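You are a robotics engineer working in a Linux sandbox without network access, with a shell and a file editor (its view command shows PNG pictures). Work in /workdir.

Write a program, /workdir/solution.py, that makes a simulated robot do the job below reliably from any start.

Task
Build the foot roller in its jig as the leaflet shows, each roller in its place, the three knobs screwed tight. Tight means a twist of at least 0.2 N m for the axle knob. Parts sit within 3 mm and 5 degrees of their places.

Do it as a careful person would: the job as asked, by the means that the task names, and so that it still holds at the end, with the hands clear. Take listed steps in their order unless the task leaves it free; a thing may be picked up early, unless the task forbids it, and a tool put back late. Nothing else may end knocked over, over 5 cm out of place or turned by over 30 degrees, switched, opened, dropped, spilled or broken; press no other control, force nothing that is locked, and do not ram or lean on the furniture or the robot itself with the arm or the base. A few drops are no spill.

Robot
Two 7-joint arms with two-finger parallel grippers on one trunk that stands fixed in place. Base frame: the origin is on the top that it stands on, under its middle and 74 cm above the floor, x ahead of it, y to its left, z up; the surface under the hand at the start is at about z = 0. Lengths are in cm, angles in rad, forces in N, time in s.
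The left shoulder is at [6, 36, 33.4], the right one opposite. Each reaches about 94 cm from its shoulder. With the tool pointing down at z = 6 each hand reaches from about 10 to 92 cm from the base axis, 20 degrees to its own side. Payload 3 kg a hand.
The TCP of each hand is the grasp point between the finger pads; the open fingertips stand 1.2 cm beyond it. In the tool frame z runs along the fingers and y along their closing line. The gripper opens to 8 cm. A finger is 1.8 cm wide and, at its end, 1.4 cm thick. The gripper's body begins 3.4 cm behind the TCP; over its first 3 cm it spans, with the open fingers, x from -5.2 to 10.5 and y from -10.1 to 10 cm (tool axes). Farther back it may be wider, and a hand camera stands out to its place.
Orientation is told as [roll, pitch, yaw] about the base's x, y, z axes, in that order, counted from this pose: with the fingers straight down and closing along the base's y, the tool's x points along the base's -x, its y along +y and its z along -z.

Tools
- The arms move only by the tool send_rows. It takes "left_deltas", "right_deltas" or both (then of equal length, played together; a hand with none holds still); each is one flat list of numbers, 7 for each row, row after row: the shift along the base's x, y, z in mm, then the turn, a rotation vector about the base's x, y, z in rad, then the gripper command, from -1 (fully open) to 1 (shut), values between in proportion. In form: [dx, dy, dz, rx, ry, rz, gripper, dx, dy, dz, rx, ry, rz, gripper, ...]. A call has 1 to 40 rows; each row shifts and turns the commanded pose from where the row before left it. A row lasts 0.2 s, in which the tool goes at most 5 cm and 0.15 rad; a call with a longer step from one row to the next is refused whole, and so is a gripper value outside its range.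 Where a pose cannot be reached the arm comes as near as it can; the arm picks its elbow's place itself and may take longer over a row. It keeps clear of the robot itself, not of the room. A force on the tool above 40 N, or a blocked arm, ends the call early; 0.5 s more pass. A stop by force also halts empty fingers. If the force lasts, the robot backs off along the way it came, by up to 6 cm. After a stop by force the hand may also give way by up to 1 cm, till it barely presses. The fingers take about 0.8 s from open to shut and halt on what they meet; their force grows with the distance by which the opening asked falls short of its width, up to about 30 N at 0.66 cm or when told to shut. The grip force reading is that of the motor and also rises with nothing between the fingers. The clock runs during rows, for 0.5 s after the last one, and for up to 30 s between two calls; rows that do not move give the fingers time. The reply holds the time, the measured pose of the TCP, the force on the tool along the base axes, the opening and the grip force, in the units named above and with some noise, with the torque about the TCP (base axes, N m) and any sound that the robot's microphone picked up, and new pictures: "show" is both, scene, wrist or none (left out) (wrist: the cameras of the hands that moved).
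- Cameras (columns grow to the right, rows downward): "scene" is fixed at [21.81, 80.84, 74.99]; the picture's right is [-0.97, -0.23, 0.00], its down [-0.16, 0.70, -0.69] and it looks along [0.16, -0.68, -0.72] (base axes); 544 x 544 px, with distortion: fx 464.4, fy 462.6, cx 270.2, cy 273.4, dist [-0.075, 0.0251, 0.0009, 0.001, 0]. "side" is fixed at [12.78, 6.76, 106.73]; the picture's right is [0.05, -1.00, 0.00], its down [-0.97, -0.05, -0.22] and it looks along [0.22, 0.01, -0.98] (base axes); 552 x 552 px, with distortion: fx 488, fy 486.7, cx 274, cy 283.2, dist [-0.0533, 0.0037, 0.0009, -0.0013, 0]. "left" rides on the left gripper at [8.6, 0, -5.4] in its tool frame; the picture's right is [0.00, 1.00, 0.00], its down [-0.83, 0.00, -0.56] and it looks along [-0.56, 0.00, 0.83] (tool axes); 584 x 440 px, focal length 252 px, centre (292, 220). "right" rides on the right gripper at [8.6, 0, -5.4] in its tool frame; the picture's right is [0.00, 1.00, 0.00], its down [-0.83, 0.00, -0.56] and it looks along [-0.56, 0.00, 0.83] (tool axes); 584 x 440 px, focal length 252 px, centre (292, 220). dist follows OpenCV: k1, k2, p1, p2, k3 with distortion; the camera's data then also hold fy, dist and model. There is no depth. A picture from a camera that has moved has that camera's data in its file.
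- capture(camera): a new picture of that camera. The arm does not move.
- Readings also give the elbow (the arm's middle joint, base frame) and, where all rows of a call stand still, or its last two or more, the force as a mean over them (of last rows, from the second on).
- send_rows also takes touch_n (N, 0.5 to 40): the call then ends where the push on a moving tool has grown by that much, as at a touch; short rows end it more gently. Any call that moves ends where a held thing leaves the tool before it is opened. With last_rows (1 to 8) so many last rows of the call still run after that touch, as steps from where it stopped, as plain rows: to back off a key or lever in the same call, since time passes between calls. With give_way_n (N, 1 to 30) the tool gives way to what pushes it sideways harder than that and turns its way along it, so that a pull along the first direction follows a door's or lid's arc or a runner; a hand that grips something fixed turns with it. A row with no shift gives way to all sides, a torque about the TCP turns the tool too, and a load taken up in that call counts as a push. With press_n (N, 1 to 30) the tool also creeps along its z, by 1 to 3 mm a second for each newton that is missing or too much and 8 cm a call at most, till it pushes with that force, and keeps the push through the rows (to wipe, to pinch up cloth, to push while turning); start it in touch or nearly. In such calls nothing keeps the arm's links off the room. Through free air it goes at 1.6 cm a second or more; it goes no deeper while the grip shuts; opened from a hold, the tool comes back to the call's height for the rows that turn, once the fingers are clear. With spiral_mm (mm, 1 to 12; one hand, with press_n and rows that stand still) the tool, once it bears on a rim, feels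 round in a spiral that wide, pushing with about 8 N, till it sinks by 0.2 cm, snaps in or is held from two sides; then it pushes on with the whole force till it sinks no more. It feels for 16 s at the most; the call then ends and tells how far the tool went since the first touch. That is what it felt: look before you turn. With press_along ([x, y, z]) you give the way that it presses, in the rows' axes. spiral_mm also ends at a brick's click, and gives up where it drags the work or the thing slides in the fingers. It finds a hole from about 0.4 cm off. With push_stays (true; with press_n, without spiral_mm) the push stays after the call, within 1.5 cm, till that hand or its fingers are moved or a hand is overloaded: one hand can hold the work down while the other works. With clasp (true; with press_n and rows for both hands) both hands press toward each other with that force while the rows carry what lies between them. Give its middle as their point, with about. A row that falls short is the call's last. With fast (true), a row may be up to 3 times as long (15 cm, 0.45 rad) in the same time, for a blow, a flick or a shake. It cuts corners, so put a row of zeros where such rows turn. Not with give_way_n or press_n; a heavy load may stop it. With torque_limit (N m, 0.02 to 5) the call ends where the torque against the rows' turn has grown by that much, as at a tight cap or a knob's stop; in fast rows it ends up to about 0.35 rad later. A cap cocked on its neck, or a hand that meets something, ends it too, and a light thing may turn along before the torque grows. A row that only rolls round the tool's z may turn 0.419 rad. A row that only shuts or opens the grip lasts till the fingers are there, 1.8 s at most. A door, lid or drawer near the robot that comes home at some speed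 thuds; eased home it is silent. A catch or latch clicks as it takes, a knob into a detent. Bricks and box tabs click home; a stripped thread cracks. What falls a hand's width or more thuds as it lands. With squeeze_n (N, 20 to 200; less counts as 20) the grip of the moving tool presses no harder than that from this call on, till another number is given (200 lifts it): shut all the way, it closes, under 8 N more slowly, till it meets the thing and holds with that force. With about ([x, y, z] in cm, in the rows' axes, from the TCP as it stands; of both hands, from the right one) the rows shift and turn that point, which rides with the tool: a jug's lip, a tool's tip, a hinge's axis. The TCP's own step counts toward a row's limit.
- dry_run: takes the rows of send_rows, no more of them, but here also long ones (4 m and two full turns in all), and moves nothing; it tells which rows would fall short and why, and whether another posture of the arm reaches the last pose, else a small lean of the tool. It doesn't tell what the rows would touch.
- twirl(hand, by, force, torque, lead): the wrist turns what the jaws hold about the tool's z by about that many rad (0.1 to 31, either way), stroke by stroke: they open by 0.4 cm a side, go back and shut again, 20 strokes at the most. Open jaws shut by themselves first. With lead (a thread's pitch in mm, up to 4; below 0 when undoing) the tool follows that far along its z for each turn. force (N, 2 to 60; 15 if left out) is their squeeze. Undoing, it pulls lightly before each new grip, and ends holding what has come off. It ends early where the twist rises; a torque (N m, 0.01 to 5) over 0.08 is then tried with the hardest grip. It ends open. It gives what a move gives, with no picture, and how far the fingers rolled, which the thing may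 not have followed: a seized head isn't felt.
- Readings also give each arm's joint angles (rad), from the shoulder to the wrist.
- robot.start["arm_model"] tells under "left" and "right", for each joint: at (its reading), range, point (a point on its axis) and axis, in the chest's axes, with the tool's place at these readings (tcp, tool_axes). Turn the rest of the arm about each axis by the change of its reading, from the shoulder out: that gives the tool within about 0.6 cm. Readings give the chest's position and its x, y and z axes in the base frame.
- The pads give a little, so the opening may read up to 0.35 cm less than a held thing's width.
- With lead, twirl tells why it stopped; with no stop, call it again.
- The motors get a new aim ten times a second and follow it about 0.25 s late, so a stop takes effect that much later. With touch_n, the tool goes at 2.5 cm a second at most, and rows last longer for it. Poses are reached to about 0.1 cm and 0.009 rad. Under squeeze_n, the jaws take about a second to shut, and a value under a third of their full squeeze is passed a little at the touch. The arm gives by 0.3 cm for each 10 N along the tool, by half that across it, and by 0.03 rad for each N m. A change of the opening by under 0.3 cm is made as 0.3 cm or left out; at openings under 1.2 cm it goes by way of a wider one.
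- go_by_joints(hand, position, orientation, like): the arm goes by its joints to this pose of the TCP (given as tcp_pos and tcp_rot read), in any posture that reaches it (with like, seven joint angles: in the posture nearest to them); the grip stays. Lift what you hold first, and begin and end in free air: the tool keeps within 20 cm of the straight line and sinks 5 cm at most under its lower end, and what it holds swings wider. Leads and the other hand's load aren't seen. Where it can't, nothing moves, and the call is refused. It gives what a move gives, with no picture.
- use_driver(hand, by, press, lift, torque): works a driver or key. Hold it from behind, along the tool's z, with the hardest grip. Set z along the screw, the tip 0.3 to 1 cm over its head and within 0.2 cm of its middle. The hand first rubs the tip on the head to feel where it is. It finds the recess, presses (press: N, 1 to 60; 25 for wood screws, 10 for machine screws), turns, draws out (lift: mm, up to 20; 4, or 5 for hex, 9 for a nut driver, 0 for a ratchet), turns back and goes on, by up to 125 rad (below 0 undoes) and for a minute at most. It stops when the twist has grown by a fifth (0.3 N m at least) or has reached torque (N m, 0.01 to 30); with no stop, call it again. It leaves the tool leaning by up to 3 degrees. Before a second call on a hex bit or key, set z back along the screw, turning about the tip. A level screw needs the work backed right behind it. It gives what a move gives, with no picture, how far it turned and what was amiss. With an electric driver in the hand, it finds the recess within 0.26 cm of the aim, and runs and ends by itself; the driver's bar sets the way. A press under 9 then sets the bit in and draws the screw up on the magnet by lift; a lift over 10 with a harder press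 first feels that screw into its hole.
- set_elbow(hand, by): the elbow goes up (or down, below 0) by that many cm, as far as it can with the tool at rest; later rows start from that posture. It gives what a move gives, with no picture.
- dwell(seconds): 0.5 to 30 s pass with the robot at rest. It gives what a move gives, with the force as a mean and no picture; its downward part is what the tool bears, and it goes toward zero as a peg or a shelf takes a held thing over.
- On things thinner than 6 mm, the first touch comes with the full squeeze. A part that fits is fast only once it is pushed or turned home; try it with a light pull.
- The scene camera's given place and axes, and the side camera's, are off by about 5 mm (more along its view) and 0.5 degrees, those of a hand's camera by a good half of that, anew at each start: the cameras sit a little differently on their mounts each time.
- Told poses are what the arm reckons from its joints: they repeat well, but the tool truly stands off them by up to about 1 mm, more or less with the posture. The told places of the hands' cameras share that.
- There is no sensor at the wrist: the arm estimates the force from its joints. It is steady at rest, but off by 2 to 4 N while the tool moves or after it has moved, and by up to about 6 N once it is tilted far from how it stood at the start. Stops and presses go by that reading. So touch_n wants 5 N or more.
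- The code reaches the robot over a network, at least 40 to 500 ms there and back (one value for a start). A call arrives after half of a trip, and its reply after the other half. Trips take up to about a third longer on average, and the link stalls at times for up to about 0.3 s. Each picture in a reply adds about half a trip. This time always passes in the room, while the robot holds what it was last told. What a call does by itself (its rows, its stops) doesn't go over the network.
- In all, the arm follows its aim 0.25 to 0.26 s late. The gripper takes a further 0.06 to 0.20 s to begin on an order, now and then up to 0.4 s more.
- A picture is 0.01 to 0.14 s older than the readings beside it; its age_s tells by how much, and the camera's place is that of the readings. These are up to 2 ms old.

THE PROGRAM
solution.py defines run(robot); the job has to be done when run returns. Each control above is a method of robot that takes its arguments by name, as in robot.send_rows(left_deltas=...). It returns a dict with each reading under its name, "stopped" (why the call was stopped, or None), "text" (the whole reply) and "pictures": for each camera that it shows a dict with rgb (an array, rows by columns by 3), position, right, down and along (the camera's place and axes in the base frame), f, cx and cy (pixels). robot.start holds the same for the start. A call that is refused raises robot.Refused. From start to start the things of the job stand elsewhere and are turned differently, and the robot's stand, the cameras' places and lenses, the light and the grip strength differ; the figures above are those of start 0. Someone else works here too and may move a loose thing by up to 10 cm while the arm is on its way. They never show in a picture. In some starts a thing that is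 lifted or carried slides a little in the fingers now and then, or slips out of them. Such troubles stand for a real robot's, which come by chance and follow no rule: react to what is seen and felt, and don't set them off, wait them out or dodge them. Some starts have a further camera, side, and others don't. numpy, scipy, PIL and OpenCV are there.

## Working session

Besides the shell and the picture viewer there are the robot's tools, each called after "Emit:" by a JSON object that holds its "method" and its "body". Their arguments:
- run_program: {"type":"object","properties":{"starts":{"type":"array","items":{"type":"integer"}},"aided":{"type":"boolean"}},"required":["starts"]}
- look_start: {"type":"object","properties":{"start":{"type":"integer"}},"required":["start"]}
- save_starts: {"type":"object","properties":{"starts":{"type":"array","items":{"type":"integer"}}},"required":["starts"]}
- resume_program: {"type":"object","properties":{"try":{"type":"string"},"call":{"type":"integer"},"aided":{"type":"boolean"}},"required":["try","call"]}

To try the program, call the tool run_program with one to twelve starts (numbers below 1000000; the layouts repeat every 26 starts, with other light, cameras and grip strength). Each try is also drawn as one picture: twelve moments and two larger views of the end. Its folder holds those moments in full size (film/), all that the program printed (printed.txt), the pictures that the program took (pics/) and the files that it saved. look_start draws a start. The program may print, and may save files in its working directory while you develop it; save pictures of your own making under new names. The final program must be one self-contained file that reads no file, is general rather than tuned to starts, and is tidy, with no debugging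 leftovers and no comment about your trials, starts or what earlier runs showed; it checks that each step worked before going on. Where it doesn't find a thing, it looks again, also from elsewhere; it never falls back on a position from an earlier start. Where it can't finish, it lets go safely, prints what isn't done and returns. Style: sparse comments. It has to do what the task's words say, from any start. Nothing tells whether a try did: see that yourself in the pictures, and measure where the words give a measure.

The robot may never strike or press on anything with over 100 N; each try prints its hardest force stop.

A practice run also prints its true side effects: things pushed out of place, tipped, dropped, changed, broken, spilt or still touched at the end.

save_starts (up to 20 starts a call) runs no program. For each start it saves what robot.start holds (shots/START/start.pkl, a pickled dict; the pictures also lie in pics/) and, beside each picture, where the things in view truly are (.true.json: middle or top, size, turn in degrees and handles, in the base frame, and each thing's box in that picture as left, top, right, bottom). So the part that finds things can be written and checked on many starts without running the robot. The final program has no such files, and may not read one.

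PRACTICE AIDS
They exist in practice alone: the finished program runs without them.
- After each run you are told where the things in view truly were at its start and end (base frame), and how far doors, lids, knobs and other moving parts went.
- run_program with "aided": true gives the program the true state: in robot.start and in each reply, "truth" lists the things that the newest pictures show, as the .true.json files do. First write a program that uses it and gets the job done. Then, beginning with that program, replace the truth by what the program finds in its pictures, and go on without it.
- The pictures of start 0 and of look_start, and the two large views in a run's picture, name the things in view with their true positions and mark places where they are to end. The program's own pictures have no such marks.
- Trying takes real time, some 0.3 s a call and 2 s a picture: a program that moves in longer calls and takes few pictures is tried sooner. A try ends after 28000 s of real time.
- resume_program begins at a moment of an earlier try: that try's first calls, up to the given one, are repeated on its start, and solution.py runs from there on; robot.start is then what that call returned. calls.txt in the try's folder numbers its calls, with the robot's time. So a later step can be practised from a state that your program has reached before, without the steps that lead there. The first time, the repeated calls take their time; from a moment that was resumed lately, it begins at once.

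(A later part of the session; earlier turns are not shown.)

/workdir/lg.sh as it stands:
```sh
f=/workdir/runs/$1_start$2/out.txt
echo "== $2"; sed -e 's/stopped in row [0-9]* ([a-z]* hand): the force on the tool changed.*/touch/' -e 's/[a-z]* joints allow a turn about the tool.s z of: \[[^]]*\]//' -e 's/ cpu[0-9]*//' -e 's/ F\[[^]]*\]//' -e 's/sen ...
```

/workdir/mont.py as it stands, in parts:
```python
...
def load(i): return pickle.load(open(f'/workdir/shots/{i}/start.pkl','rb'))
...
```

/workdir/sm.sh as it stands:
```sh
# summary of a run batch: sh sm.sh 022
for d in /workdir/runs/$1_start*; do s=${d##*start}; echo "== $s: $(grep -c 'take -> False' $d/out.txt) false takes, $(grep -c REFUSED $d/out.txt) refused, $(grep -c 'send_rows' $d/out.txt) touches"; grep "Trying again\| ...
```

Emit:
{"method": "run_program", "body": {"starts": [22,24,25,26,28,30,33,36,41,42,45,55], "aided": true}}

```text
start 22: the program ran to its end; ended at 1002 s after 392 calls; force stops 0; side effects: none; picture: runs/023_start22/film.png
truly, at the start (base frame, cm): axle board middle [21.7, 27.9, 7.5], turned -81.0 degrees; side board middle [46.1, 24.2, 0.8], turned -103.0 degrees; fluted roller middle [27.1, -3.8, 1.8], turned -99.0 degrees; studded roller middle [38.6, -49.7, 1.8], turned 179.0 degrees; fluted roller middle [23.7, -28.3, 1.8], turned 86.0 degrees; studded roller middle [35.3, -29.0, 1.8], turned 34.0 degrees; ridged roller middle [37.3, -21.2, 1.8], turned -160.0 degrees; studded roller middle [48.4, -3.0, 1.8], turned 14.0 degrees; fluted roller middle [17.0, 1.1, 1.8], turned -23.0 degrees; studded roller middle [5.3, -21.5, 1.8], turned -26.0 degrees; fluted roller middle [49.1, -17.7, 1.8], turned -120.0 degrees; axle knob middle [10.3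, 17.4, 0.9], turned -42.0 degrees; axle knob middle [30.3, 13.0, 0.9], turned -133.0 degrees; axle knob middle [15.0, -6.0, 0.9], turned 18.0 degrees; foot roller leaflet middle [66.3, -10.3, 13.3], turned -88.0 degrees
truly, at the end (base frame, cm): axle board middle [37.5, -4.0, 8.3], turned -90.0 degrees; side board middle [37.5, -4.0, 14.1], turned -90.0 degrees; fluted roller middle [37.5, 1.8, 4.2], turned 156.0 degrees; studded roller middle [37.5, -4.1, 4.2], turned 28.0 degrees; fluted roller middle [37.5, -9.8, 11.4], turned 159.0 degrees; studded roller middle [37.5, -9.8, 7.8], turned 55.0 degrees; ridged roller middle [37.5, -4.0, 7.8], turned -25.0 degrees; studded roller middle [37.5, -4.0, 11.4], turned 134.0 degrees; fluted roller middle [37.6, 1.8, 11.4], turned 67.0 degrees; studded roller middle [37.6, 1.8, 7.8], turned 46.0 degrees; fluted roller middle [37.5, -9.8, 4.2], turned -165.0 degrees; axle knob middle [37.5, -4.0, 15.8], turned -74.0 degrees; axle knob middle [37.5, -9.8, 15.8], turned -29.0 degrees; axle knob middle [37.5, 1.8, 15.8], turned -49.0 degrees; foot roller leaflet middle [66.3, -10.3, 13.3], turned -88.0 degrees

start 24: the program ran to its end; ended at 897 s after 563 calls; force stops 0; side effects: none; picture: runs/023_start24/film.png
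truly, at the start (base frame, cm): axle board middle [22.1, 35.8, 7.5], turned 62.0 degrees; side board middle [47.1, 24.7, 0.8], turned 98.0 degrees; fluted roller middle [12.8, -4.7, 1.8], turned 102.0 degrees; studded roller middle [45.9, 7.0, 1.8], turned 84.0 degrees; fluted roller middle [16.6, -14.1, 1.8], turned 3.0 degrees; studded roller middle [24.4, 20.9, 1.8], turned 114.0 degrees; ridged roller middle [31.5, -17.2, 1.8], turned 134.0 degrees; studded roller middle [38.5, -10.9, 1.8], turned 84.0 degrees; fluted roller middle [38.6, -29.3, 1.8], turned -111.0 degrees; studded roller middle [46.3, -2.5, 1.8], turned -100.0 degrees; fluted roller middle [39.9, -20.0, 1.8], turned -84.0 degrees; axle knob middle [23.8, 12.9, 0.9], turned -29.0 degrees; axle knob middle [17.1, 8.9, 0.9], turned 139.0 degrees; axle knob middle [26.2, -2.5, 0.9], turned -87.0 degrees; foot roller leaflet middle [66.0, 6.4, 13.3], turned -91.0 degrees
truly, at the end (base frame, cm): axle board middle [37.5, 11.1, 8.3], turned 90.0 degrees; side board middle [47.1, 24.7, 0.8], turned 98.0 degrees; fluted roller middle [54.4, -4.2, 2.2], turned 178.0 degrees; studded roller middle [37.5, 11.0, 11.4], turned -8.0 degrees; fluted roller middle [37.5, 16.8, 4.2], turned 50.0 degrees; studded roller middle [37.6, 16.8, 7.8], turned -64.0 degrees; ridged roller middle [37.5, 11.1, 7.8], turned 45.0 degrees; studded roller middle [37.5, 11.1, 4.2], turned -148.0 degrees; fluted roller middle [37.5, 5.2, 11.4], turned 58.0 degrees; studded roller middle [37.5, 5.3, 7.8], turned 115.0 degrees; fluted roller middle [37.5, 5.3, 4.2], turned -20.0 degrees; axle knob middle [23.8, 12.9, 0.9], turned -29.0 degrees; axle knob middle [17.1, 8.9, 0.9], turned 139.0 degrees; axle knob middle [26.2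, -2.5, 0.9], turned -87.0 degrees

start 25: the program ran to its end; ended at 1677 s after 794 calls; force stops 0; side effects: none; picture: runs/023_start25/film.png
truly, at the start (base frame, cm): axle board middle [26.9, 36.5, 7.5], turned -162.0 degrees; side board middle [46.0, 34.5, 0.8], turned 97.0 degrees; fluted roller middle [33.3, -8.3, 1.8], turned 42.0 degrees; studded roller middle [10.9, 4.8, 1.8], turned 114.0 degrees; fluted roller middle [25.4, -28.6, 1.8], turned -178.0 degrees; studded roller middle [55.7, -22.3, 1.8], turned -63.0 degrees; ridged roller middle [21.0, -16.4, 1.8], turned 35.0 degrees; studded roller middle [34.0, -32.5, 1.8], turned 15.0 degrees; fluted roller middle [20.5, -7.0, 1.8], turned -2.0 degrees; studded roller middle [46.6, -4.1, 1.8], turned -149.0 degrees; fluted roller middle [42.7, -16.3, 1.8], turned -99.0 degrees; axle knob middle [24.5, 20.9, 0.9], turned 16.0 degrees; axle knob middle [39.7, -9.7, 0.9], turned 91.0 degrees; axle knob middle [27.5, 6.8, 0.9], turned -42.0 degrees; foot roller leaflet middle [64.8, 14.0, 13.3], turned -90.0 degrees
truly, at the end (base frame, cm): axle board middle [37.5, 11.0, 8.3], turned -90.0 degrees; side board middle [37.6, 11.0, 14.2], turned -90.0 degrees; fluted roller middle [37.6, 16.7, 4.2], turned -77.0 degrees; studded roller middle [37.5, 11.0, 11.4], turned -156.0 degrees; fluted roller middle [37.5, 16.8, 11.4], turned -103.0 degrees; studded roller middle [37.6, 10.9, 4.2], turned -89.0 degrees; ridged roller middle [37.5, 11.0, 7.8], turned -57.0 degrees; studded roller middle [37.5, 16.7, 7.8], turned 0.0 degrees; fluted roller middle [37.5, 5.2, 11.4], turned -107.0 degrees; studded roller middle [37.5, 5.2, 7.8], turned 166.0 degrees; fluted roller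 middle [37.6, 5.2, 4.2], turned 171.0 degrees; axle knob middle [45.1, 8.4, 0.9], turned 40.0 degrees; axle knob middle [37.5, 5.2, 15.8], turned 22.0 degrees; axle knob middle [36.8, 10.0, 16.3], turned 87.0 degrees

start 26: the program ran to its end; ended at 1291 s after 429 calls; force stops 0; side effects: none; picture: runs/023_start26/film.png
truly, at the start (base frame, cm): axle board middle [33.8, 34.6, 7.5], turned -173.0 degrees; side board middle [34.3, 48.4, 0.8], turned 15.0 degrees; fluted roller middle [24.9, -8.1, 1.8], turned 139.0 degrees; studded roller middle [36.6, -26.4, 1.8], turned 96.0 degrees; fluted roller middle [19.8, -28.3, 1.8], turned 54.0 degrees; studded roller middle [37.7, -4.0, 1.8], turned 166.0 degrees; ridged roller middle [46.9, 1.3, 1.8], turned -2.0 degrees; studded roller middle [24.3, 6.3, 1.8], turned 34.0 degrees; fluted roller middle [11.4, 15.0, 1.8], turned 180.0 degrees; studded roller middle [48.5, 8.2, 1.8], turned 161.0 degrees; fluted roller middle [11.5, -14.3, 1.8], turned 163.0 degrees; axle knob middle [15.6, 0.1, 0.9], turned -144.0 degrees; axle knob middle [21.0, 16.7, 0.9], turned -109.0 degrees; axle knob middle [35.9, 2.2, 0.9], turned 163.0 degrees; foot roller leaflet middle [65.6, 17.6, 13.3], turned -93.0 degrees
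truly, at the end (base frame, cm): axle board middle [37.5, 16.0, 8.3], turned -90.0 degrees; side board middle [37.5, 15.9, 14.1], turned -90.0 degrees; fluted roller middle [37.6, 10.2, 4.2], turned 79.0 degrees; studded roller middle [37.5, 21.8, 7.8], turned -144.0 degrees; fluted roller middle [37.4, 21.8, 11.4], turned 145.0 degrees; studded roller middle [37.6, 10.1, 7.8], turned 103.0 degrees; ridged roller middle [37.6, 16.0, 7.8], turned -27.0 degrees; studded roller middle [37.6, 15.9, 4.2], turned -24.0 degrees; fluted roller middle [37.5, 21.7, 4.2], turned 45.0 degrees; studded roller middle [37.5, 15.9, 11.4], turned 41.0 degrees; fluted roller middle [37.6, 10.2, 11.4], turned 179.0 degrees; axle knob middle [37.5, 16.0, 15.8], turned 124.0 degrees; axle knob middle [37.5, 10.2, 15.8], turned 152.0 degrees; axle knob middle [37.5, 21.7, 15.8], turned -75.0 degrees

start 28: the program ran to its end; ended at 1124 s after 406 calls; force stops 0; side effects: none; picture: runs/023_start28/film.png
truly, at the start (base frame, cm): axle board middle [23.3, 18.2, 7.5], turned -150.0 degrees; side board middle [41.4, 31.8, 0.8], turned -10.0 degrees; fluted roller middle [33.9, -14.0, 1.8], turned 118.0 degrees; studded roller middle [16.2, -13.3, 1.8], turned 83.0 degrees; fluted roller middle [22.9, -32.8, 1.8], turned 57.0 degrees; studded roller middle [49.8, 12.6, 1.8], turned 129.0 degrees; ridged roller middle [25.8, -9.3, 1.8], turned -120.0 degrees; studded roller middle [47.6, -1.5, 1.8], turned 174.0 degrees; fluted roller middle [32.2, -23.1, 1.8], turned -53.0 degrees; studded roller middle [27.7, 0.3, 1.8], turned -114.0 degrees; fluted roller middle [47.4, -27.3, 1.8], turned -157.0 degrees; axle knob middle [18.0, 5.7, 0.9], turned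 63.0 degrees; axle knob middle [50.7, -15.7, 0.9], turned -124.0 degrees; axle knob middle [5.0, -19.0, 0.9], turned -121.0 degrees; foot roller leaflet middle [65.6, 17.3, 13.3], turned -90.0 degrees
truly, at the end (base frame, cm): axle board middle [37.5, 5.9, 8.3], turned -90.0 degrees; side board middle [37.5, 5.9, 14.1], turned -90.0 degrees; fluted roller middle [37.6, 0.2, 4.2], turned 58.0 degrees; studded roller middle [37.6, 11.7, 7.8], turned 121.0 degrees; fluted roller middle [37.6, 11.7, 11.4], turned 131.0 degrees; studded roller middle [37.6, 5.9, 11.4], turned 70.0 degrees; ridged roller middle [37.5, 6.0, 7.8], turned 1.0 degrees; studded roller middle [37.6, 5.9, 4.2], turned 54.0 degrees; fluted roller middle [37.5, 11.7, 4.2], turned -158.0 degrees; studded roller middle [37.6, 0.2, 7.8], turned 158.0 degrees; fluted roller middle [37.6, 0.2, 11.4], turned 153.0 degrees; axle knob middle [37.5, 5.9, 15.8], turned 116.0 degrees; axle knob middle [37.6, 0.1, 15.8], turned -161.0 degrees; axle knob middle [37.5, 11.7, 15.8], turned 16.0 degrees

start 30: the program ran to its end; ended at 1208 s after 520 calls; force stops 0; side effects: none; picture: runs/023_start30/film.png
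truly, at the start (base frame, cm): axle board middle [25.5, 55.3, 7.5], turned -79.0 degrees; side board middle [38.8, 41.5, 0.8], turned 68.0 degrees; fluted roller middle [49.1, 10.5, 1.8], turned -22.0 degrees; studded roller middle [10.0, 11.1, 1.8], turned -101.0 degrees; fluted roller middle [55.3, -16.5, 1.8], turned 40.0 degrees; studded roller middle [44.3, -1.1, 1.8], turned -86.0 degrees; ridged roller middle [14.3, -4.9, 1.8], turned 137.0 degrees; studded roller middle [26.0, -13.0, 1.8], turned 76.0 degrees; fluted roller middle [38.0, -2.0, 1.8], turned -1.0 degrees; studded roller middle [39.6, -11.8, 1.8], turned -36.0 degrees; fluted roller middle [7.0, -17.8, 1.8], turned -97.0 degrees; axle knob middle [49.1, 26.4, 0.9], turned 91.0 degrees; axle knob middle [31.4, 1.0, 0.9], turned 97.0 degrees; axle knob middle [27.1, 10.0, 0.9], turned 149.0 degrees; foot roller leaflet middle [66.1, 15.0, 13.3], turned -89.0 degrees
truly, at the end (base frame, cm): axle board middle [37.5, 16.0, 8.3], turned -90.0 degrees; side board middle [37.6, 16.0, 14.1], turned -90.0 degrees; fluted roller middle [37.5, 10.2, 4.2], turned 67.0 degrees; studded roller middle [37.6, 16.0, 11.4], turned 109.0 degrees; fluted roller middle [37.6, 21.8, 4.2], turned 10.0 degrees; studded roller middle [37.5, 10.2, 7.8], turned 177.0 degrees; ridged roller middle [37.5, 16.0, 7.8], turned 76.0 degrees; studded roller middle [37.5, 21.8, 7.8], turned 119.0 degrees; fluted roller middle [37.5, 10.2, 11.4], turned -46.0 degrees; studded roller middle [37.5, 16.1, 4.2], turned -97.0 degrees; fluted roller middle [37.6, 21.7, 11.4], turned -82.0 degrees; axle knob middle [37.5, 21.8, 15.8], turned 46.0 degrees; axle knob middle [37.5, 16.0, 15.8], turned -66.0 degrees; axle knob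 middle [37.5, 10.2, 15.8], turned 63.0 degrees; foot roller leaflet middle [66.1, 15.0, 13.3], turned -89.0 degrees

start 33: the program ran to its end; ended at 1134 s after 382 calls; force stops 0; side effects: none; picture: runs/023_start33/film.png
truly, at the start (base frame, cm): axle board middle [25.4, 38.7, 7.5], turned -69.0 degrees; side board middle [41.7, 39.3, 0.8], turned 64.0 degrees; fluted roller middle [47.4, 7.1, 1.8], turned -125.0 degrees; studded roller middle [26.3, 3.5, 1.8], turned -20.0 degrees; fluted roller middle [37.4, -20.9, 1.8], turned 105.0 degrees; studded roller middle [26.3, 14.6, 1.8], turned 5.0 degrees; ridged roller middle [51.9, -30.0, 1.8], turned 95.0 degrees; studded roller middle [49.4, -12.3, 1.8], turned -41.0 degrees; fluted roller middle [15.8, -19.8, 1.8], turned -110.0 degrees; studded roller middle [14.2, -8.7, 1.8], turned -20.0 degrees; fluted roller middle [42.5, -0.8, 1.8], turned -161.0 degrees; axle knob middle [19.8, 9.6, 0.9], turned -148.0 degrees; axle knob middle [19.7, 20.1, 0.9], turned 5.0 degrees; axle knob middle [27.4, 22.2, 0.9], turned 6.0 degrees; foot roller leaflet middle [63.5, 20.8, 13.3], turned -88.0 degrees
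truly, at the end (base frame, cm): axle board middle [37.5, 16.0, 8.3], turned -90.0 degrees; side board middle [37.5, 15.9, 14.1], turned -91.0 degrees; fluted roller middle [37.5, 21.8, 11.4], turned -65.0 degrees; studded roller middle [37.5, 10.1, 7.8], turned -83.0 degrees; fluted roller middle [37.5, 21.8, 4.2], turned 44.0 degrees; studded roller middle [37.6, 21.9, 7.8], turned 63.0 degrees; ridged roller middle [37.5, 16.0, 7.8], turned 95.0 degrees; studded roller middle [37.4, 16.0, 4.2], turned -89.0 degrees; fluted roller middle [37.4, 10.2, 11.4], turned -81.0 degrees; studded roller middle [37.5, 16.0, 11.4], turned -110.0 degrees; fluted roller middle [37.4, 10.2, 4.2], turned 123.0 degrees; axle knob middle [37.5, 16.0, 15.8], turned 103.0 degrees; axle knob middle [37.5, 10.2, 15.8], turned -44.0 degrees; axle knob middle [37.6, 21.8, 15.8], turned 89.0 degrees

start 36: the program ran to its end; ended at 1147 s after 488 calls; force stops 0; side effects: none; picture: runs/023_start36/film.png
truly, at the start (base frame, cm): axle board middle [24.4, 37.3, 7.5], turned 96.0 degrees; side board middle [35.7, 41.2, 0.8], turned -86.0 degrees; fluted roller middle [24.6, -3.2, 1.8], turned 160.0 degrees; studded roller middle [31.0, -18.6, 1.8], turned -106.0 degrees; fluted roller middle [9.0, -12.9, 1.8], turned -131.0 degrees; studded roller middle [33.0, -11.0, 1.8], turned 155.0 degrees; ridged roller middle [7.5, 9.0, 1.8], turned -124.0 degrees; studded roller middle [60.5, -9.7, 1.8], turned -86.0 degrees; fluted roller middle [17.1, 23.2, 1.8], turned -171.0 degrees; studded roller middle [26.9, 8.7, 1.8], turned -135.0 degrees; fluted roller middle [27.5, -29.2, 1.8], turned 75.0 degrees; axle knob middle [9.0, 21.5, 0.9], turned -158.0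 degrees; axle knob middle [27.0, 17.5, 0.9], turned -105.0 degrees; axle knob middle [15.3, 15.7, 0.9], turned 25.0 degrees; foot roller leaflet middle [60.9, 24.1, 13.3], turned -72.0 degrees
truly, at the end (base frame, cm): axle board middle [37.5, 15.9, 8.3], turned 90.0 degrees; side board middle [37.5, 16.0, 14.1], turned 89.0 degrees; fluted roller middle [37.4, 10.2, 4.2], turned 40.0 degrees; studded roller middle [37.5, 15.9, 11.4], turned 119.0 degrees; fluted roller middle [37.5, 21.8, 11.4], turned -177.0 degrees; studded roller middle [37.6, 21.8, 7.8], turned -146.0 degrees; ridged roller middle [37.5, 16.0, 7.8], turned 118.0 degrees; studded roller middle [37.5, 10.1, 7.8], turned -147.0 degrees; fluted roller middle [37.4, 10.1, 11.4], turned 143.0 degrees; studded roller middle [37.5, 15.9, 4.2], turned 151.0 degrees; fluted roller middle [37.5, 21.7, 4.2], turned -165.0 degrees; axle knob middle [37.6, 21.7, 15.8], turned 166.0 degrees; axle knob middle [37.5, 10.1, 15.8], turned -30.0 degrees; axle knob middle [37.5, 15.9, 15.8], turned -74.0 degrees; foot roller leaflet middle [60.9, 24.1, 13.3], turned -72.0 degrees

start 41: the program ran to its end; ended at 828 s after 476 calls; force stops 0; side effects: none; picture: runs/023_start41/film.png
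truly, at the start (base frame, cm): axle board middle [17.7, 27.0, 7.5], turned 88.0 degrees; side board middle [41.2, 31.6, 0.8], turned 14.0 degrees; fluted roller middle [48.4, -2.6, 1.8], turned -128.0 degrees; studded roller middle [25.2, -26.7, 1.8], turned -73.0 degrees; fluted roller middle [44.2, -19.6, 1.8], turned 4.0 degrees; studded roller middle [27.7, -17.3, 1.8], turned -11.0 degrees; ridged roller middle [15.9, -17.9, 1.8], turned -31.0 degrees; studded roller middle [31.2, -40.2, 1.8], turned 121.0 degrees; fluted roller middle [53.1, -18.9, 1.8], turned 3.0 degrees; studded roller middle [48.0, -12.5, 1.8], turned -102.0 degrees; fluted roller middle [16.2, -6.3, 1.8], turned -138.0 degrees; axle knob middle [49.6, 12.3, 0.9], turned -171.0 degrees; axle knob middle [35.8, -9.6, 0.9], turned 13.0 degrees; axle knob middle [26.3, 16.7, 0.9], turned 74.0 degrees; foot roller leaflet middle [65.0, 14.2, 13.3], turned -89.0 degrees
truly, at the end (base frame, cm): axle board middle [37.6, 6.0, 8.3], turned 90.0 degrees; side board middle [41.2, 31.6, 0.8], turned 14.0 degrees; fluted roller middle [37.5, 11.8, 7.8], turned -171.0 degrees; studded roller middle [37.6, 11.8, 11.4], turned -27.0 degrees; fluted roller middle [37.6, 11.7, 4.2], turned -42.0 degrees; studded roller middle [37.6, 0.2, 7.8], turned 154.0 degrees; ridged roller middle [37.6, 6.0, 7.8], turned -166.0 degrees; studded roller middle [37.5, 6.0, 11.4], turned 16.0 degrees; fluted roller middle [37.5, 0.1, 4.2], turned -43.0 degrees; studded roller middle [37.6, 6.0, 4.2], turned 152.0 degrees; fluted roller middle [37.5, 0.2, 11.4], turned 162.0 degrees; axle knob middle [26.0, -8.0, 0.9], turned 143.0 degrees; axle knob middle [35.8, -9.6, 0.9], turned 13.0 degrees; axle knob middle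 [26.3, 16.7, 0.9], turned 74.0 degrees

start 42: the program ran to its end; ended at 1037 s after 411 calls; force stops 0; side effects: none; picture: runs/023_start42/film.png
truly, at the start (base frame, cm): axle board middle [26.8, 41.8, 7.5], turned -107.0 degrees; side board middle [21.3, 21.6, 0.8], turned 2.0 degrees; fluted roller middle [39.4, -33.2, 1.8], turned 52.0 degrees; studded roller middle [22.8, -14.2, 1.8], turned -152.0 degrees; fluted roller middle [28.5, 7.2, 1.8], turned -162.0 degrees; studded roller middle [21.4, 13.2, 1.8], turned 160.0 degrees; ridged roller middle [14.6, -22.1, 1.8], turned 43.0 degrees; studded roller middle [53.8, -21.2, 1.8], turned -135.0 degrees; fluted roller middle [33.7, -9.4, 1.8], turned -177.0 degrees; studded roller middle [24.1, -26.0, 1.8], turned -51.0 degrees; fluted roller middle [16.8, 5.6, 1.8], turned -2.0 degrees; axle knob middle [42.1, 21.1, 0.9], turned -118.0 degrees; axle knob middle [42.3, 32.8, 0.9], turned -149.0 degrees; axle knob middle [29.3, -19.4, 0.9], turned 24.0 degrees; foot roller leaflet middle [57.9, 9.2, 13.3], turned -91.0 degrees
truly, at the end (base frame, cm): axle board middle [37.5, 5.9, 8.3], turned -90.0 degrees; side board middle [37.5, 6.0, 14.1], turned -90.0 degrees; fluted roller middle [37.4, 0.2, 4.2], turned 37.0 degrees; studded roller middle [37.4, 0.1, 7.8], turned 178.0 degrees; fluted roller middle [37.5, 11.7, 11.4], turned 108.0 degrees; studded roller middle [37.4, 5.9, 4.2], turned 24.0 degrees; ridged roller middle [37.4, 6.0, 7.8], turned 72.0 degrees; studded roller middle [37.4, 11.8, 7.8], turned -125.0 degrees; fluted roller middle [37.5, 11.8, 4.2], turned 48.0 degrees; studded roller middle [37.5, 5.9, 11.4], turned 8.0 degrees; fluted roller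 middle [37.4, 0.1, 11.4], turned 58.0 degrees; axle knob middle [37.5, 11.7, 15.8], turned -108.0 degrees; axle knob middle [37.5, 5.9, 15.8], turned 115.0 degrees; axle knob middle [37.4, 0.1, 15.8], turned -59.0 degrees

start 45: the program ran to its end; ended at 1401 s after 520 calls; force stops 0; side effects: none; picture: runs/023_start45/film.png
truly, at the start (base frame, cm): axle board middle [20.3, 7.0, 7.5], turned 27.0 degrees; side board middle [40.3, 9.6, 0.8], turned 62.0 degrees; fluted roller middle [34.7, -6.4, 1.8], turned -169.0 degrees; studded roller middle [12.1, -17.4, 1.8], turned -29.0 degrees; fluted roller middle [54.8, -67.7, 1.8], turned -108.0 degrees; studded roller middle [25.8, -49.8, 1.8], turned 165.0 degrees; ridged roller middle [46.8, -42.1, 1.8], turned 135.0 degrees; studded roller middle [27.0, -59.5, 1.8], turned 157.0 degrees; fluted roller middle [12.1, -50.0, 1.8], turned -124.0 degrees; studded roller middle [19.7, -61.3, 1.8], turned -17.0 degrees; fluted roller middle [35.9, -44.9, 1.8], turned -104.0 degrees; axle knob middle [25.0, -29.4, 0.9], turned -13.0 degrees; axle knob middle [48.2, -17.8, 0.9], turned -43.0 degrees; axle knob middle [25.2, -6.2, 0.9], turned 145.0 degrees; foot roller leaflet middle [63.6, -20.2, 13.3], turned -87.0 degrees
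truly, at the end (base frame, cm): axle board middle [37.5, -24.0, 8.3], turned -90.0 degrees; side board middle [37.5, -23.9, 14.1], turned 89.0 degrees; fluted roller middle [37.5, -29.7, 4.2], turned 72.0 degrees; studded roller middle [37.5, -29.8, 7.8], turned -31.0 degrees; fluted roller middle [37.5, -18.2, 4.2], turned 96.0 degrees; studded roller middle [37.6, -24.0, 11.4], turned 134.0 degrees; ridged roller middle [37.6, -24.0, 7.8], turned 76.0 degrees; studded roller middle [37.5, -24.0, 4.2], turned -112.0 degrees; fluted roller middle [37.6, -18.2, 11.4], turned -44.0 degrees; studded roller middle [37.6, -18.2, 7.8], turned 44.0 degrees; fluted roller middle [37.4, -29.8, 11.4], turned -14.0 degrees; axle knob middle [37.5, -18.2, 15.8], turned -76.0 degrees; axle knob middle [37.5, -24.0, 15.8], turned 172.0 degrees; axle knob middle [37.5, -29.8, 15.8], turned 28.0 degrees

start 55: the program ran to its end; ended at 1186 s after 464 calls; force stops 0; side effects: none; picture: runs/023_start55/film.png
truly, at the start (base frame, cm): axle board middle [16.2, 6.3, 7.5], turned 166.0 degrees; side board middle [38.0, 5.8, 0.8], turned 150.0 degrees; fluted roller middle [19.7, -46.0, 1.8], turned 53.0 degrees; studded roller middle [22.6, -18.2, 1.8], turned -3.0 degrees; fluted roller middle [11.8, -51.8, 1.8], turned -24.0 degrees; studded roller middle [41.4, -41.5, 1.8], turned 104.0 degrees; ridged roller middle [52.3, -50.0, 1.8], turned 62.0 degrees; studded roller middle [32.3, -44.5, 1.8], turned -94.0 degrees; fluted roller middle [22.7, -32.5, 1.8], turned -115.0 degrees; studded roller middle [40.9, -30.4, 1.8], turned 63.0 degrees; fluted roller middle [39.2, -51.0, 1.8], turned 163.0 degrees; axle knob middle [26.7, -24.4, 0.9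], turned 145.0 degrees; axle knob middle [48.3, -18.3, 0.9], turned -100.0 degrees; axle knob middle [25.7, -10.6, 0.9], turned 3.0 degrees; foot roller leaflet middle [64.9, -22.1, 13.3], turned -86.0 degrees
truly, at the end (base frame, cm): axle board middle [37.4, -13.9, 8.3], turned -90.0 degrees; side board middle [37.4, -13.9, 14.1], turned -90.0 degrees; fluted roller middle [37.4, -19.8, 11.4], turned 53.0 degrees; studded roller middle [37.4, -19.8, 7.8], turned 89.0 degrees; fluted roller middle [37.4, -8.1, 11.4], turned 21.0 degrees; studded roller middle [37.4, -14.0, 4.2], turned -91.0 degrees; ridged roller middle [37.4, -14.0, 7.8], turned -104.0 degrees; studded roller middle [37.4, -13.9, 11.4], turned -4.0 degrees; fluted roller middle [37.4, -8.2, 4.2], turned -41.0 degrees; studded roller middle [37.4, -8.1, 7.8], turned -159.0 degrees; fluted roller middle [37.5, -19.8, 4.2], turned 14.0 degrees; axle knob middle [37.4, -8.1, 15.8], turned 47.0 degrees; axle knob middle [37.4, -13.9, 15.8], turned 0.0 degrees; axle knob middle [37.4, -19.7, 15.8], turned 58.0 degrees
```

```bash
cd /workdir; sh sm.sh 023 | cut -c1-150
```

```text
== 22: 1 false takes, 0 refused, 21 touches
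Trying again: the studded part slipped out of the fingers.
The foot roller is built and its three knobs are tight.
END 392 1002.3 cpu 36.853132776 low shares []
== 24: 0 false takes, 0 refused, 13 touches
Trying again: the fluted part slipped out of the fingers.
Trying again: the studded part slipped out of the fingers.
Trying again: the studded part slipped out of the fingers.
Trying again: the fluted part slipped out of the fingers.
Trying again: the fluted part slipped out of the fingers.
Trying again: the studded part slipped out of the fingers.
Trying again: the fluted part slipped out of the fingers.
Trying again: no fluted part is in reach.
Trying again: no fluted part is in reach.
Trying again: no fluted part is in reach.
Trying again: no fluted part is in reach.
Stopped: no fluted part is in reach. Not fitted: fluted, side board, knob, knob, knob
END 563 896.4 cpu 124.36131238 low shares []
== 25: 1 false takes, 0 refused, 103 touches
Trying again: the knob part slipped out of the fingers.
Trying again: the knob does not go onto its stud.
Trying again: the knob does not go onto its stud.
Trying again: the knob does not go onto its stud.
Trying again: the knob part slipped out of the fingers.
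Trying again: no knob part is in reach.
Trying again: no knob part is in reach.
Trying again: no knob part is in reach.
Trying again: no knob part is in reach.
Stopped: no knob part is in reach. Not fitted: knob, knob
END 794 1676.1 cpu 136.940274371 low shares []
== 26: 1 false takes, 0 refused, 22 touches
Trying again: the axle board part slipped out of the fingers.
The foot roller is built and its three knobs are tight.
END 429 1290.7 cpu 35.920371708 low shares []
== 28: 1 false takes, 0 refused, 31 touches
The foot roller is built and its three knobs are tight.
END 406 1123.5 cpu 34.697515304 low shares []
== 30: 1 false takes, 0 refused, 51 touches
Trying again: the studded part slipped out of the fingers.
Trying again: the studded part slipped out of the fingers.
The foot roller is built and its three knobs are tight.
END 520 1207.5 cpu 49.431979593 low shares []
== 33: 0 false takes, 3 refused, 26 touches
  #49 travel failed: the right arm can't go on [ 0.87  1.01  0.81  1.02 -0.69  1.36  0.44] [ 0.82  1.11  1.    1.01 -0.87  1.4   0.46]
Trying again: the right arm can't go on.
The foot roller is built and its three knobs are tight.
END 382 1133.7 cpu 34.030430483 low shares []
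== 36: 1 false takes, 7 refused, 34 touches
  #53 travel failed: the right arm can't go on [ 0.85  0.95  0.78  1.15 -0.65  1.29  0.72] [ 0.77  1.05  1.    1.14 -0.85  1.35  0.78]
Trying again: the right arm can't go on.
  #396 travel failed: the right arm can't go on [ 1.21  0.13  0.17  2.29 -0.03  0.72 -2.77] [ 1.39  0.13  0.    2.29 -0.    0.72 -2.8 ]
Trying again: the right arm can't go on.
The foot roller is built and its three knobs are tight.
END 488 1146.7 cpu 50.154424977 low shares []
== 41: 1 false takes, 0 refused, 7 touches
Trying again: the fluted part slipped out of the fingers.
Trying again: no fluted part is in reach.
Trying again: no fluted part is in reach.
Trying again: no fluted part is in reach.
Trying again: no fluted part is in reach.
Stopped: no fluted part is in reach. Not fitted: fluted, side board, knob, knob, knob
END 476 827.9 cpu 117.328524619 low shares [('flu', 0.5), ('flu', 0.18), ('flu', 0.51), ('flu', 0.76)]
== 42: 0 false takes, 0 refused, 23 touches
The foot roller is built and its three knobs are tight.
END 411 1037.2 cpu 39.374964212 low shares []
== 45: 0 false takes, 0 refused, 41 touches
Trying again: the fluted part slipped out of the fingers.
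Trying again: the fluted part slipped out of the fingers.
The foot roller is built and its three knobs are tight.
END 520 1401.2 cpu 45.004019571 low shares []
== 55: 2 false takes, 0 refused, 26 touches
The foot roller is built and its three knobs are tight.
END 464 1185.6 cpu 46.839317933 low shares []
```

```bash
cd /workdir && sh lg.sh 023 41 150 | grep -v "inhand" | sed -n '4,50p'; cat runs/023_start41/out.txt | grep -c "" 
```

```text
  mount [-3.29  4.47  1.2 ] [-0.15 -0.12 -0.  ] (array([37.55,  6.02,  0.  ]), np.float64(90.07))
#22 t39 pic9 calibrate right
  mount [-1.35  2.79 -0.8 ] [0.1  0.14 0.13] (array([37.49,  5.97,  0.  ]), np.float64(89.71))
  missing set() 15
#32 t60 pic13 take left knob@[49.61 12.26] cost0.1 tilt0.00 yaw-0.3
#44 t83 pic15 set_aside left
  #45 POSTURE [0.8  0.   0.35 2.43 0.   0.71 0.1 ] [ 1.14  0.    0.    2.43 -0.    0.71  0.1 ]
  #49 {'touch_n': 6} [25.99 -8.02  0.01] gap 2.49 touch
#52 t95 pic15 fit axle board,0,0.8
#52 t95 pic15 take right axle board@[17.73 27.09] cost5.3 tilt0.00 yaw2.3
  #72 {'touch_n': 6} [37.53  5.93  1.16] gap 0.93 touch
  #73 {'touch_n': 9} [37.59  5.88  1.12] gap 0.93 touch
#77 t134 pic19 fit fluted,-1,2.4
#77 t134 pic19 take right fluted@[ 53.18 -19.18] cost0.1 tilt0.00 yaw2.4
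#96 t164 pic22 fit studded,0,2.4
#96 t164 pic22 take right studded@[ 48.09 -12.53] cost0.1 tilt0.00 yaw-2.9
#115 t193 pic25 fit fluted,1,2.4
#115 t193 pic25 take right fluted@[ 44.14 -19.65] cost0.1 tilt0.00 yaw2.4
Trying again: the fluted part slipped out of the fingers.
#134 t222 pic28 recover the fluted part slipped out of the fingers
#146 t241 pic34 fit fluted,1,2.4
#146 t241 pic34 take right fluted@[48.32 -2.66] cost0.1 tilt0.00 yaw2.4
#165 t269 pic37 fit studded,-1,6.0
#165 t269 pic37 take left studded@[ 27.59 -17.24] cost0.2 tilt0.00 yaw1.8
#186 t307 pic40 fit ridged,0,6.0
#186 t307 pic40 take left ridged@[ 16.   -17.98] cost0.2 tilt0.00 yaw-2.1
  take -> False
#194 t319 pic43 take right ridged@[  7.11 -21.64] cost11.0 tilt0.90 yaw0.8
#207 t344 pic45 set_aside right
  #213 {'touch_n': 6} [ 48.02 -14.03  -0.02] gap 4.26 touch
  #214 {'touch_n': 9} [ 48.03 -14.03  -0.02] gap 4.26 touch
#216 t360 pic45 take left ridged@[ 48. -14.] cost0.1 tilt0.00 yaw-1.0
#235 t388 pic48 fit studded,1,6.0
#235 t388 pic48 take left studded@[ 25.37 -26.68] cost0.7 tilt0.00 yaw-2.4
#258 t427 pic51 fit fluted,-1,9.6
#258 t427 pic51 take right fluted@[16.24 -6.39] cost2.0 tilt0.00 yaw2.6
#279 t458 pic54 fit studded,0,9.6
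#279 t458 pic54 take left studded@[ 31.32 -40.14] cost5.2 tilt0.25 yaw0.8
  #281 POSTURE [ 0.39 -0.   -0.39  1.69 -0.    1.46 -2.27] [ 0.8  -0.01 -0.8   1.69 -0.    1.45 -2.26]
#292 t481 pic56 set_aside left
  #299 {'touch_n': 6} [52.05 48.09 -0.02] gap 4.26 touch
  #300 {'touch_n': 9} [52.08 48.1  -0.02] gap 4.26 touch
#302 t500 pic56 take left studded@[52. 48.] cost0.0 tilt0.00 yaw0.5
#321 t527 pic59 fit fluted,1,9.6
Trying again: no fluted part is in reach.
#352 t586 pic73 recover no fluted part is in reach
#352 t586 pic73 fit fluted,1,9.6
63
```

```bash
cd /workdir && sh lg.sh 023 24 130 | grep -v "inhand\|touch$\|POSTURE" | tail -22;  sh lg.sh 023 25 130 | grep -v "inhand\|POSTURE" | sed -n '/fit side board/,$p' | awk '/touch$/{n++; if(n<4)print; next}{if(n>3)print "   ...",n,"touches"; n=0; print}' | head -70
```

```text
#375 t560 pic67 set_aside right
#383 t573 pic67 take right fluted@[ 42. -10.] cost0.1 tilt0.00 yaw2.1
  #394 {} [ 41.93 -10.08  17.  ] gap 1.56 stopped in row 6 (right hand): the held thing left the tool; the commanded pose is now t
Trying again: the fluted part slipped out of the fingers.
#395 t589 pic69 recover the fluted part slipped out of the fingers
#410 t613 pic75 fit fluted,1,9.6
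Trying again: no fluted part is in reach.
#441 t670 pic89 recover no fluted part is in reach
#441 t670 pic89 fit fluted,1,9.6
Trying again: no fluted part is in reach.
#472 t730 pic103 recover no fluted part is in reach
#472 t730 pic103 fit fluted,1,9.6
Trying again: no fluted part is in reach.
#502 t786 pic117 recover no fluted part is in reach
#502 t786 pic117 fit fluted,1,9.6
Trying again: no fluted part is in reach.
#533 t840 pic131 recover no fluted part is in reach
#533 t840 pic131 fit fluted,1,9.6
#563 t896 pic145 stop
#563 t896 pic145 recover
Stopped: no fluted part is in reach. Not fitted: fluted, side board, knob, knob, knob
END 563 896.4 124.36131238 low shares []
#268 t496 pic47 fit side board,0,13.4
#268 t496 pic47 take left side board@[45.97 34.63] cost2.9 tilt0.00 yaw1.7
  #285 {'touch_n': 6} [37.54 10.94 15.71] gap 5.15 touch
  #286 {'touch_n': 9} [37.57 10.98 13.31] gap 5.15 touch
#290 t535 pic51 fit knob,-1,15.0
#290 t535 pic51 take left knob@[39.83 -9.75] cost0.1 tilt0.00 yaw-0.8
  #305 {'touch_n': 6} [37.93  5.29 15.86] gap 2.67 touch
  #306 {'touch_n': 9} [37.95  5.28 15.86] gap 2.67 touch
  #309 {'touch_n': 6} [37.55  5.23 15.75] gap 2.67 touch
   ... 4 touches
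  #311 twirl {'by': 14} [37.54  5.25 16.76] gap 4.19 fingers rolled: 13.998 strokes: 6
  #313 twirl {'by': 14} [37.42  5.25 16.41] gap 4.16 fingers rolled: 13.998 strokes: 6
  #315 twirl {'by': 14} [37.54  5.21 16.31] gap 4.06 fingers rolled: 10.367 strokes: 6 stopped: the twist at the wrist rose to the
#318 t732 pic54 fit knob,0,15.0
#318 t732 pic54 take right knob@[24.56 20.95] cost0.2 tilt0.00 yaw2.1
  #336 {'touch_n': 6} [37.22 11.05 15.85] gap 2.57 touch
  #337 {'touch_n': 9} [37.22 11.04 15.85] gap 2.57 touch
  #340 {'touch_n': 6} [37.57 11.03 15.79] gap 2.57 touch
   ... 4 touches
  #342 twirl {'by': 14} [37.59 10.94 17.33] gap 3.89 fingers rolled: 13.998 strokes: 6
  #344 twirl {'by': 14} [37.78 11.12 18.93] gap 0.0 fingers rolled: 11.694 strokes: 5 stopped: the grip shut on nothing
Trying again: the knob part slipped out of the fingers.
#344 t883 pic56 recover the knob part slipped out of the fingers
#358 t905 pic62 fit knob,0,15.0
#358 t905 pic62 take right knob@[27.57  6.8 ] lean1.6 yaw2.06 cost39.0 tilt0.30 yaw0.5
  take -> False
#365 t922 pic63 take left knob@[27.63  6.8 ] cost1.0 tilt0.00 yaw-0.0
  #383 {'touch_n': 6} [38.   11.02 17.18] gap 2.64 touch
  #384 {'touch_n': 9} [37.94 11.01 17.17] gap 2.64 touch
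Trying again: the knob does not go onto its stud.
#386 t959 pic65 recover the knob does not go onto its stud
#387 t960 pic65 set_aside left
  #393 {'touch_n': 6} [26.03 -8.05  0.05] gap 2.64 touch
#396 t976 pic65 fit knob,0,15.0
#396 t976 pic65 take left knob@[26. -8.] cost0.0 tilt0.00 yaw-1.6
  #412 {'touch_n': 6} [37.93 10.86 17.08] gap 2.64 touch
  #413 {'touch_n': 9} [37.91 10.86 16.58] gap 2.64 touch
  #416 {'touch_n': 6} [37.58 10.98 16.57] gap 2.64 touch
   ... 34 touches
Trying again: the knob does not go onto its stud.
#479 t1093 pic67 recover the knob does not go onto its stud
#480 t1094 pic67 set_aside left
  #486 {'touch_n': 6} [25.99 -7.94  0.06] gap 2.64 touch
#489 t1111 pic67 fit knob,0,15.0
#489 t1111 pic67 take left knob@[26. -8.] cost0.0 tilt0.00 yaw-2.1
  #505 {'touch_n': 6} [37.92 10.97 16.66] gap 2.64 touch
  #506 {'touch_n': 9} [37.93 10.95 16.63] gap 2.64 touch
  #509 {'touch_n': 6} [37.61 10.98 16.62] gap 2.64 touch
   ... 34 touches
Trying again: the knob does not go onto its stud.
#572 t1228 pic69 recover the knob does not go onto its stud
#573 t1229 pic69 set_aside left
  #579 {'touch_n': 6} [25.98 -8.    0.16] gap 2.64 touch
  #580 {'touch_n': 9} [25.98 -7.99  0.16] gap 2.64 touch
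#582 t1245 pic69 fit knob,0,15.0
#582 t1245 pic69 take left knob@[26. -8.] cost0.0 tilt0.00 yaw-2.1
  #598 {'touch_n': 6} [37.87 10.92 16.65] gap 2.64 touch
  #599 {'touch_n': 9} [37.9  10.91 16.62] gap 2.64 touch
  #602 {'touch_n': 6} [37.6  10.92 16.6 ] gap 2.64 touch
   ... 12 touches
  #620 twirl {'by': 14} [37.56 10.88 18.71] gap 0.07 heard: thud fingers rolled: 2.443 strokes: 2 stopped: the grip shut on nothin
Trying again: the knob part slipped out of the fingers.
#620 t1318 pic71 recover the knob part slipped out of the fingers
#634 t1341 pic77 fit knob,0,15.0
Trying again: no knob part is in reach.
#664 t1402 pic91 recover no knob part is in reach
#664 t1402 pic91 fit knob,0,15.0
Trying again: no knob part is in reach.
#699 t1478 pic105 recover no knob part is in reach
#699 t1478 pic105 fit knob,0,15.0
```

```bash
cd /workdir && cat > cl.py <<'E'
import pickle,sys,numpy as np
np.set_printoptions(precision=2,suppress=True,linewidth=200)
C=pickle.load(open(f'runs/{sys.argv[1]}/calls.pkl','rb'))
for n,name,tag,k,r,aims in C:
    if int(sys.argv[2])<=n<=int(sys.argv[3]):
        h=k.get('hand') or k.get('camera') or ('left' if 'left_deltas' in k else 'right')
        if h+'_tcp_pos' in r: print(n,name[:6],k.get('touch_n',''),r['t'],r[h+'_tcp_pos'],r[h+'_tcp_rot'],r[h+'_finger_gap'],r[h+'_ft_force'],r[h+'_moment'],(r.get('stopped') or '')[-30:])
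E
python3 cl.py 023_start25 334 344; python3 cl.py 023_start25 304 311; grep inhand runs/023_start25/out.txt | tail -3
python3 - <<'E'
import re,glob,pickle,numpy as np
# every knob: top touch, seat touch, heights after each twirl
for f in sorted(glob.glob('/workdir/runs/0[12][2-9]*/calls.pkl')):
    C=pickle.load(open(f,'rb'));out=[];first=None
    for i,(n,name,tag,k,r,aims) in enumerate(C):
        if tag!='screw_knob': first=None;continue
        h=k.get('hand') or ('left' if 'left_deltas' in k else 'right')
        if first is None and k.get('touch_n')==9: first=r[h+'_tcp_pos'][2];cnt=0
        if k.get('touch_n')==9: cnt+=1
        if name=='twirl' and C[i-1][3].get('touch_n'):
            z=C[i-1][4][h+'_tcp_pos'][2];out.append(f"{cnt}:{first-z:.2f}/{z-r[h+'_tcp_pos'][2]:.2f}")
    if out: print(f.split('/')[3],*out,end=' | ')
E
```

```text
335 send_r  762.8 [37.18, 11.0, 18.36] [-0.005, 0.002, 1.571] 2.57 [-0.9, 0.3, 0.8] [-0.12, -0.22, -0.19] 
336 send_r 6 765.5 [37.21, 11.09, 17.42] [-0.003, 0.004, 1.571] 2.57 [-0.4, -0.4, 0.5] [-0.14, -0.09, -0.06] , as far along as the tool got
337 send_r 9 767.2 [37.22, 11.08, 17.42] [-0.003, 0.004, 1.571] 2.57 [-0.4, -0.5, 1.2] [0.07, -0.04, -0.28] , as far along as the tool got
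338 send_r  768.3 [37.22, 11.08, 17.76] [-0.003, 0.004, 1.571] 2.57 [-0.7, 0.1, 0.6] [0.05, -0.18, -0.31] 
339 send_r  769.4 [37.55, 11.07, 17.74] [-0.003, 0.004, 1.571] 2.57 [-0.3, 1.0, 1.0] [-0.11, -0.21, -0.15] 
340 send_r 6 771.2 [37.57, 11.07, 17.36] [-0.003, 0.004, 1.571] 2.57 [-0.4, 0.3, 2.3] [-0.12, -0.09, -0.1] , as far along as the tool got
341 send_r 9 773.0 [37.55, 10.98, 17.08] [-0.002, 0.004, 1.571] 2.48 [-0.1, 0.6, -4.4] [-0.11, -0.06, -0.25] , as far along as the tool got
342 twirl  824.2 [37.59, 10.94, 17.33] [-0.018, -0.002, 0.131] 3.89 [0.5, 1.0, 1.7] [-0.34, 0.0, -0.13] 
343 send_r  828.1 [37.59, 10.93, 17.28] [0.0, 0.005, 1.572] 3.89 [1.1, 0.6, 0.3] [-0.19, 0.14, -0.1] 
344 twirl  883.1 [37.78, 11.12, 18.93] [-0.005, 0.002, 2.442] 0.0 [0.1, 0.7, 1.1] [-0.21, 0.02, -0.14] the grip shut on nothing
304 send_r  555.5 [37.87, 5.28, 18.38] [-0.002, 0.007, -1.567] 2.67 [1.3, 0.7, -0.4] [-0.07, 0.03, 0.01] 
305 send_r 6 558.0 [37.93, 5.27, 17.36] [-0.004, 0.007, -1.567] 2.67 [0.7, 0.3, 0.1] [-0.01, 0.0, 0.16] , as far along as the tool got
306 send_r 9 559.6 [37.96, 5.26, 17.36] [-0.004, 0.007, -1.567] 2.67 [0.8, 0.3, 0.4] [-0.15, 0.09, 0.08] , as far along as the tool got
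307 send_r  560.7 [37.94, 5.26, 17.69] [-0.002, 0.007, -1.567] 2.67 [0.8, 0.9, -1.9] [0.03, 0.11, -0.05] 
308 send_r  561.8 [37.6, 5.28, 17.67] [-0.004, 0.007, -1.567] 2.67 [1.8, 1.0, -1.4] [-0.03, 0.26, 0.18] 
309 send_r 6 563.7 [37.56, 5.21, 17.25] [-0.002, 0.007, -1.567] 2.67 [0.8, 0.7, -1.0] [0.02, 0.12, -0.05] , as far along as the tool got
310 send_r 9 565.5 [37.58, 5.2, 17.06] [-0.002, 0.007, -1.567] 2.67 [0.5, 0.3, -0.5] [0.03, 0.06, 0.02] , as far along as the tool got
311 twirl  617.5 [37.54, 5.25, 16.76] [0.002, 0.014, -3.009] 4.19 [-0.7, 0.3, -1.8] [-0.16, -0.06, 0.08] 
  #53 pic17 inhand axle board err(tool) [-0.   -0.01  0.02] tilt 0 yaw -90.0 vs 89.8
  #283 pic50 inhand side board err(tool) [ 0.12 -0.02  0.  ] tilt 0 yaw -90.0 vs -89.6
016_start1 2:0.32/0.31 2:0.30/0.25 | 016_start10 2:0.29/0.26 2:0.30/0.29 6:0.31/0.22 | 016_start12 2:0.29/0.27 2:0.31/0.30 3:0.28/0.32 | 016_start18 2:0.32/0.29 2:0.32/0.28 2:0.31/0.33 | 016_start3 2:0.30/0.19 2:0.32/0.32 2:0.32/0.16 | 016_start6 5:0.29/0.21 2:0.30/0.29 2:0.30/0.29 | 016_start9 3:0.27/0.23 2:0.28/0.22 4:0.32/0.29 | 022_start1 2:0.31/0.24 2:0.33/0.26 2:0.31/0.26 | 022_start11 2:0.30/0.30 2:0.30/0.23 3:0.31/0.26 | 022_start13 4:0.31/0.18 2:0.28/0.03 5:0.30/0.35 | 022_start14 5:0.31/0.31 4:0.29/0.18 2:0.30/0.26 | 022_start20 3:0.32/0.29 2:0.34/0.24 2:0.34/0.21 | 022_start5 2:0.31/0.35 2:0.28/0.29 2:0.28/0.34 | 023_start22 3:0.32/0.25 2:0.31/0.27 2:0.31/0.28 | 023_start25 2:0.30/0.30 2:0.34/-0.25 6:0.16/-0.72 | 023_start26 2:0.31/0.24 2:0.32/0.23 2:0.28/0.34 | 023_start28 9:0.33/0.22 2:0.31/0.30 2:0.30/0.22 | 023_start30 9:0.32/0.17 2:0.32/0.25 6:0.22/0.07 | 023_start33 2:0.30/0.30 7:0.32/0.29 2:0.31/0.25 | 023_start36 9:0.33/0.20 2:0.32/0.30 2:0.31/0.21 | 023_start42 2:0.29/0.27 2:0.32/0.27 2:0.30/0.26 | 023_start45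 5:0.37/0.33 4:0.28/0.15 2:0.30/0.33 | 023_start55 2:0.30/0.23 2:0.32/0.35 2:0.32/0.33 | 
```

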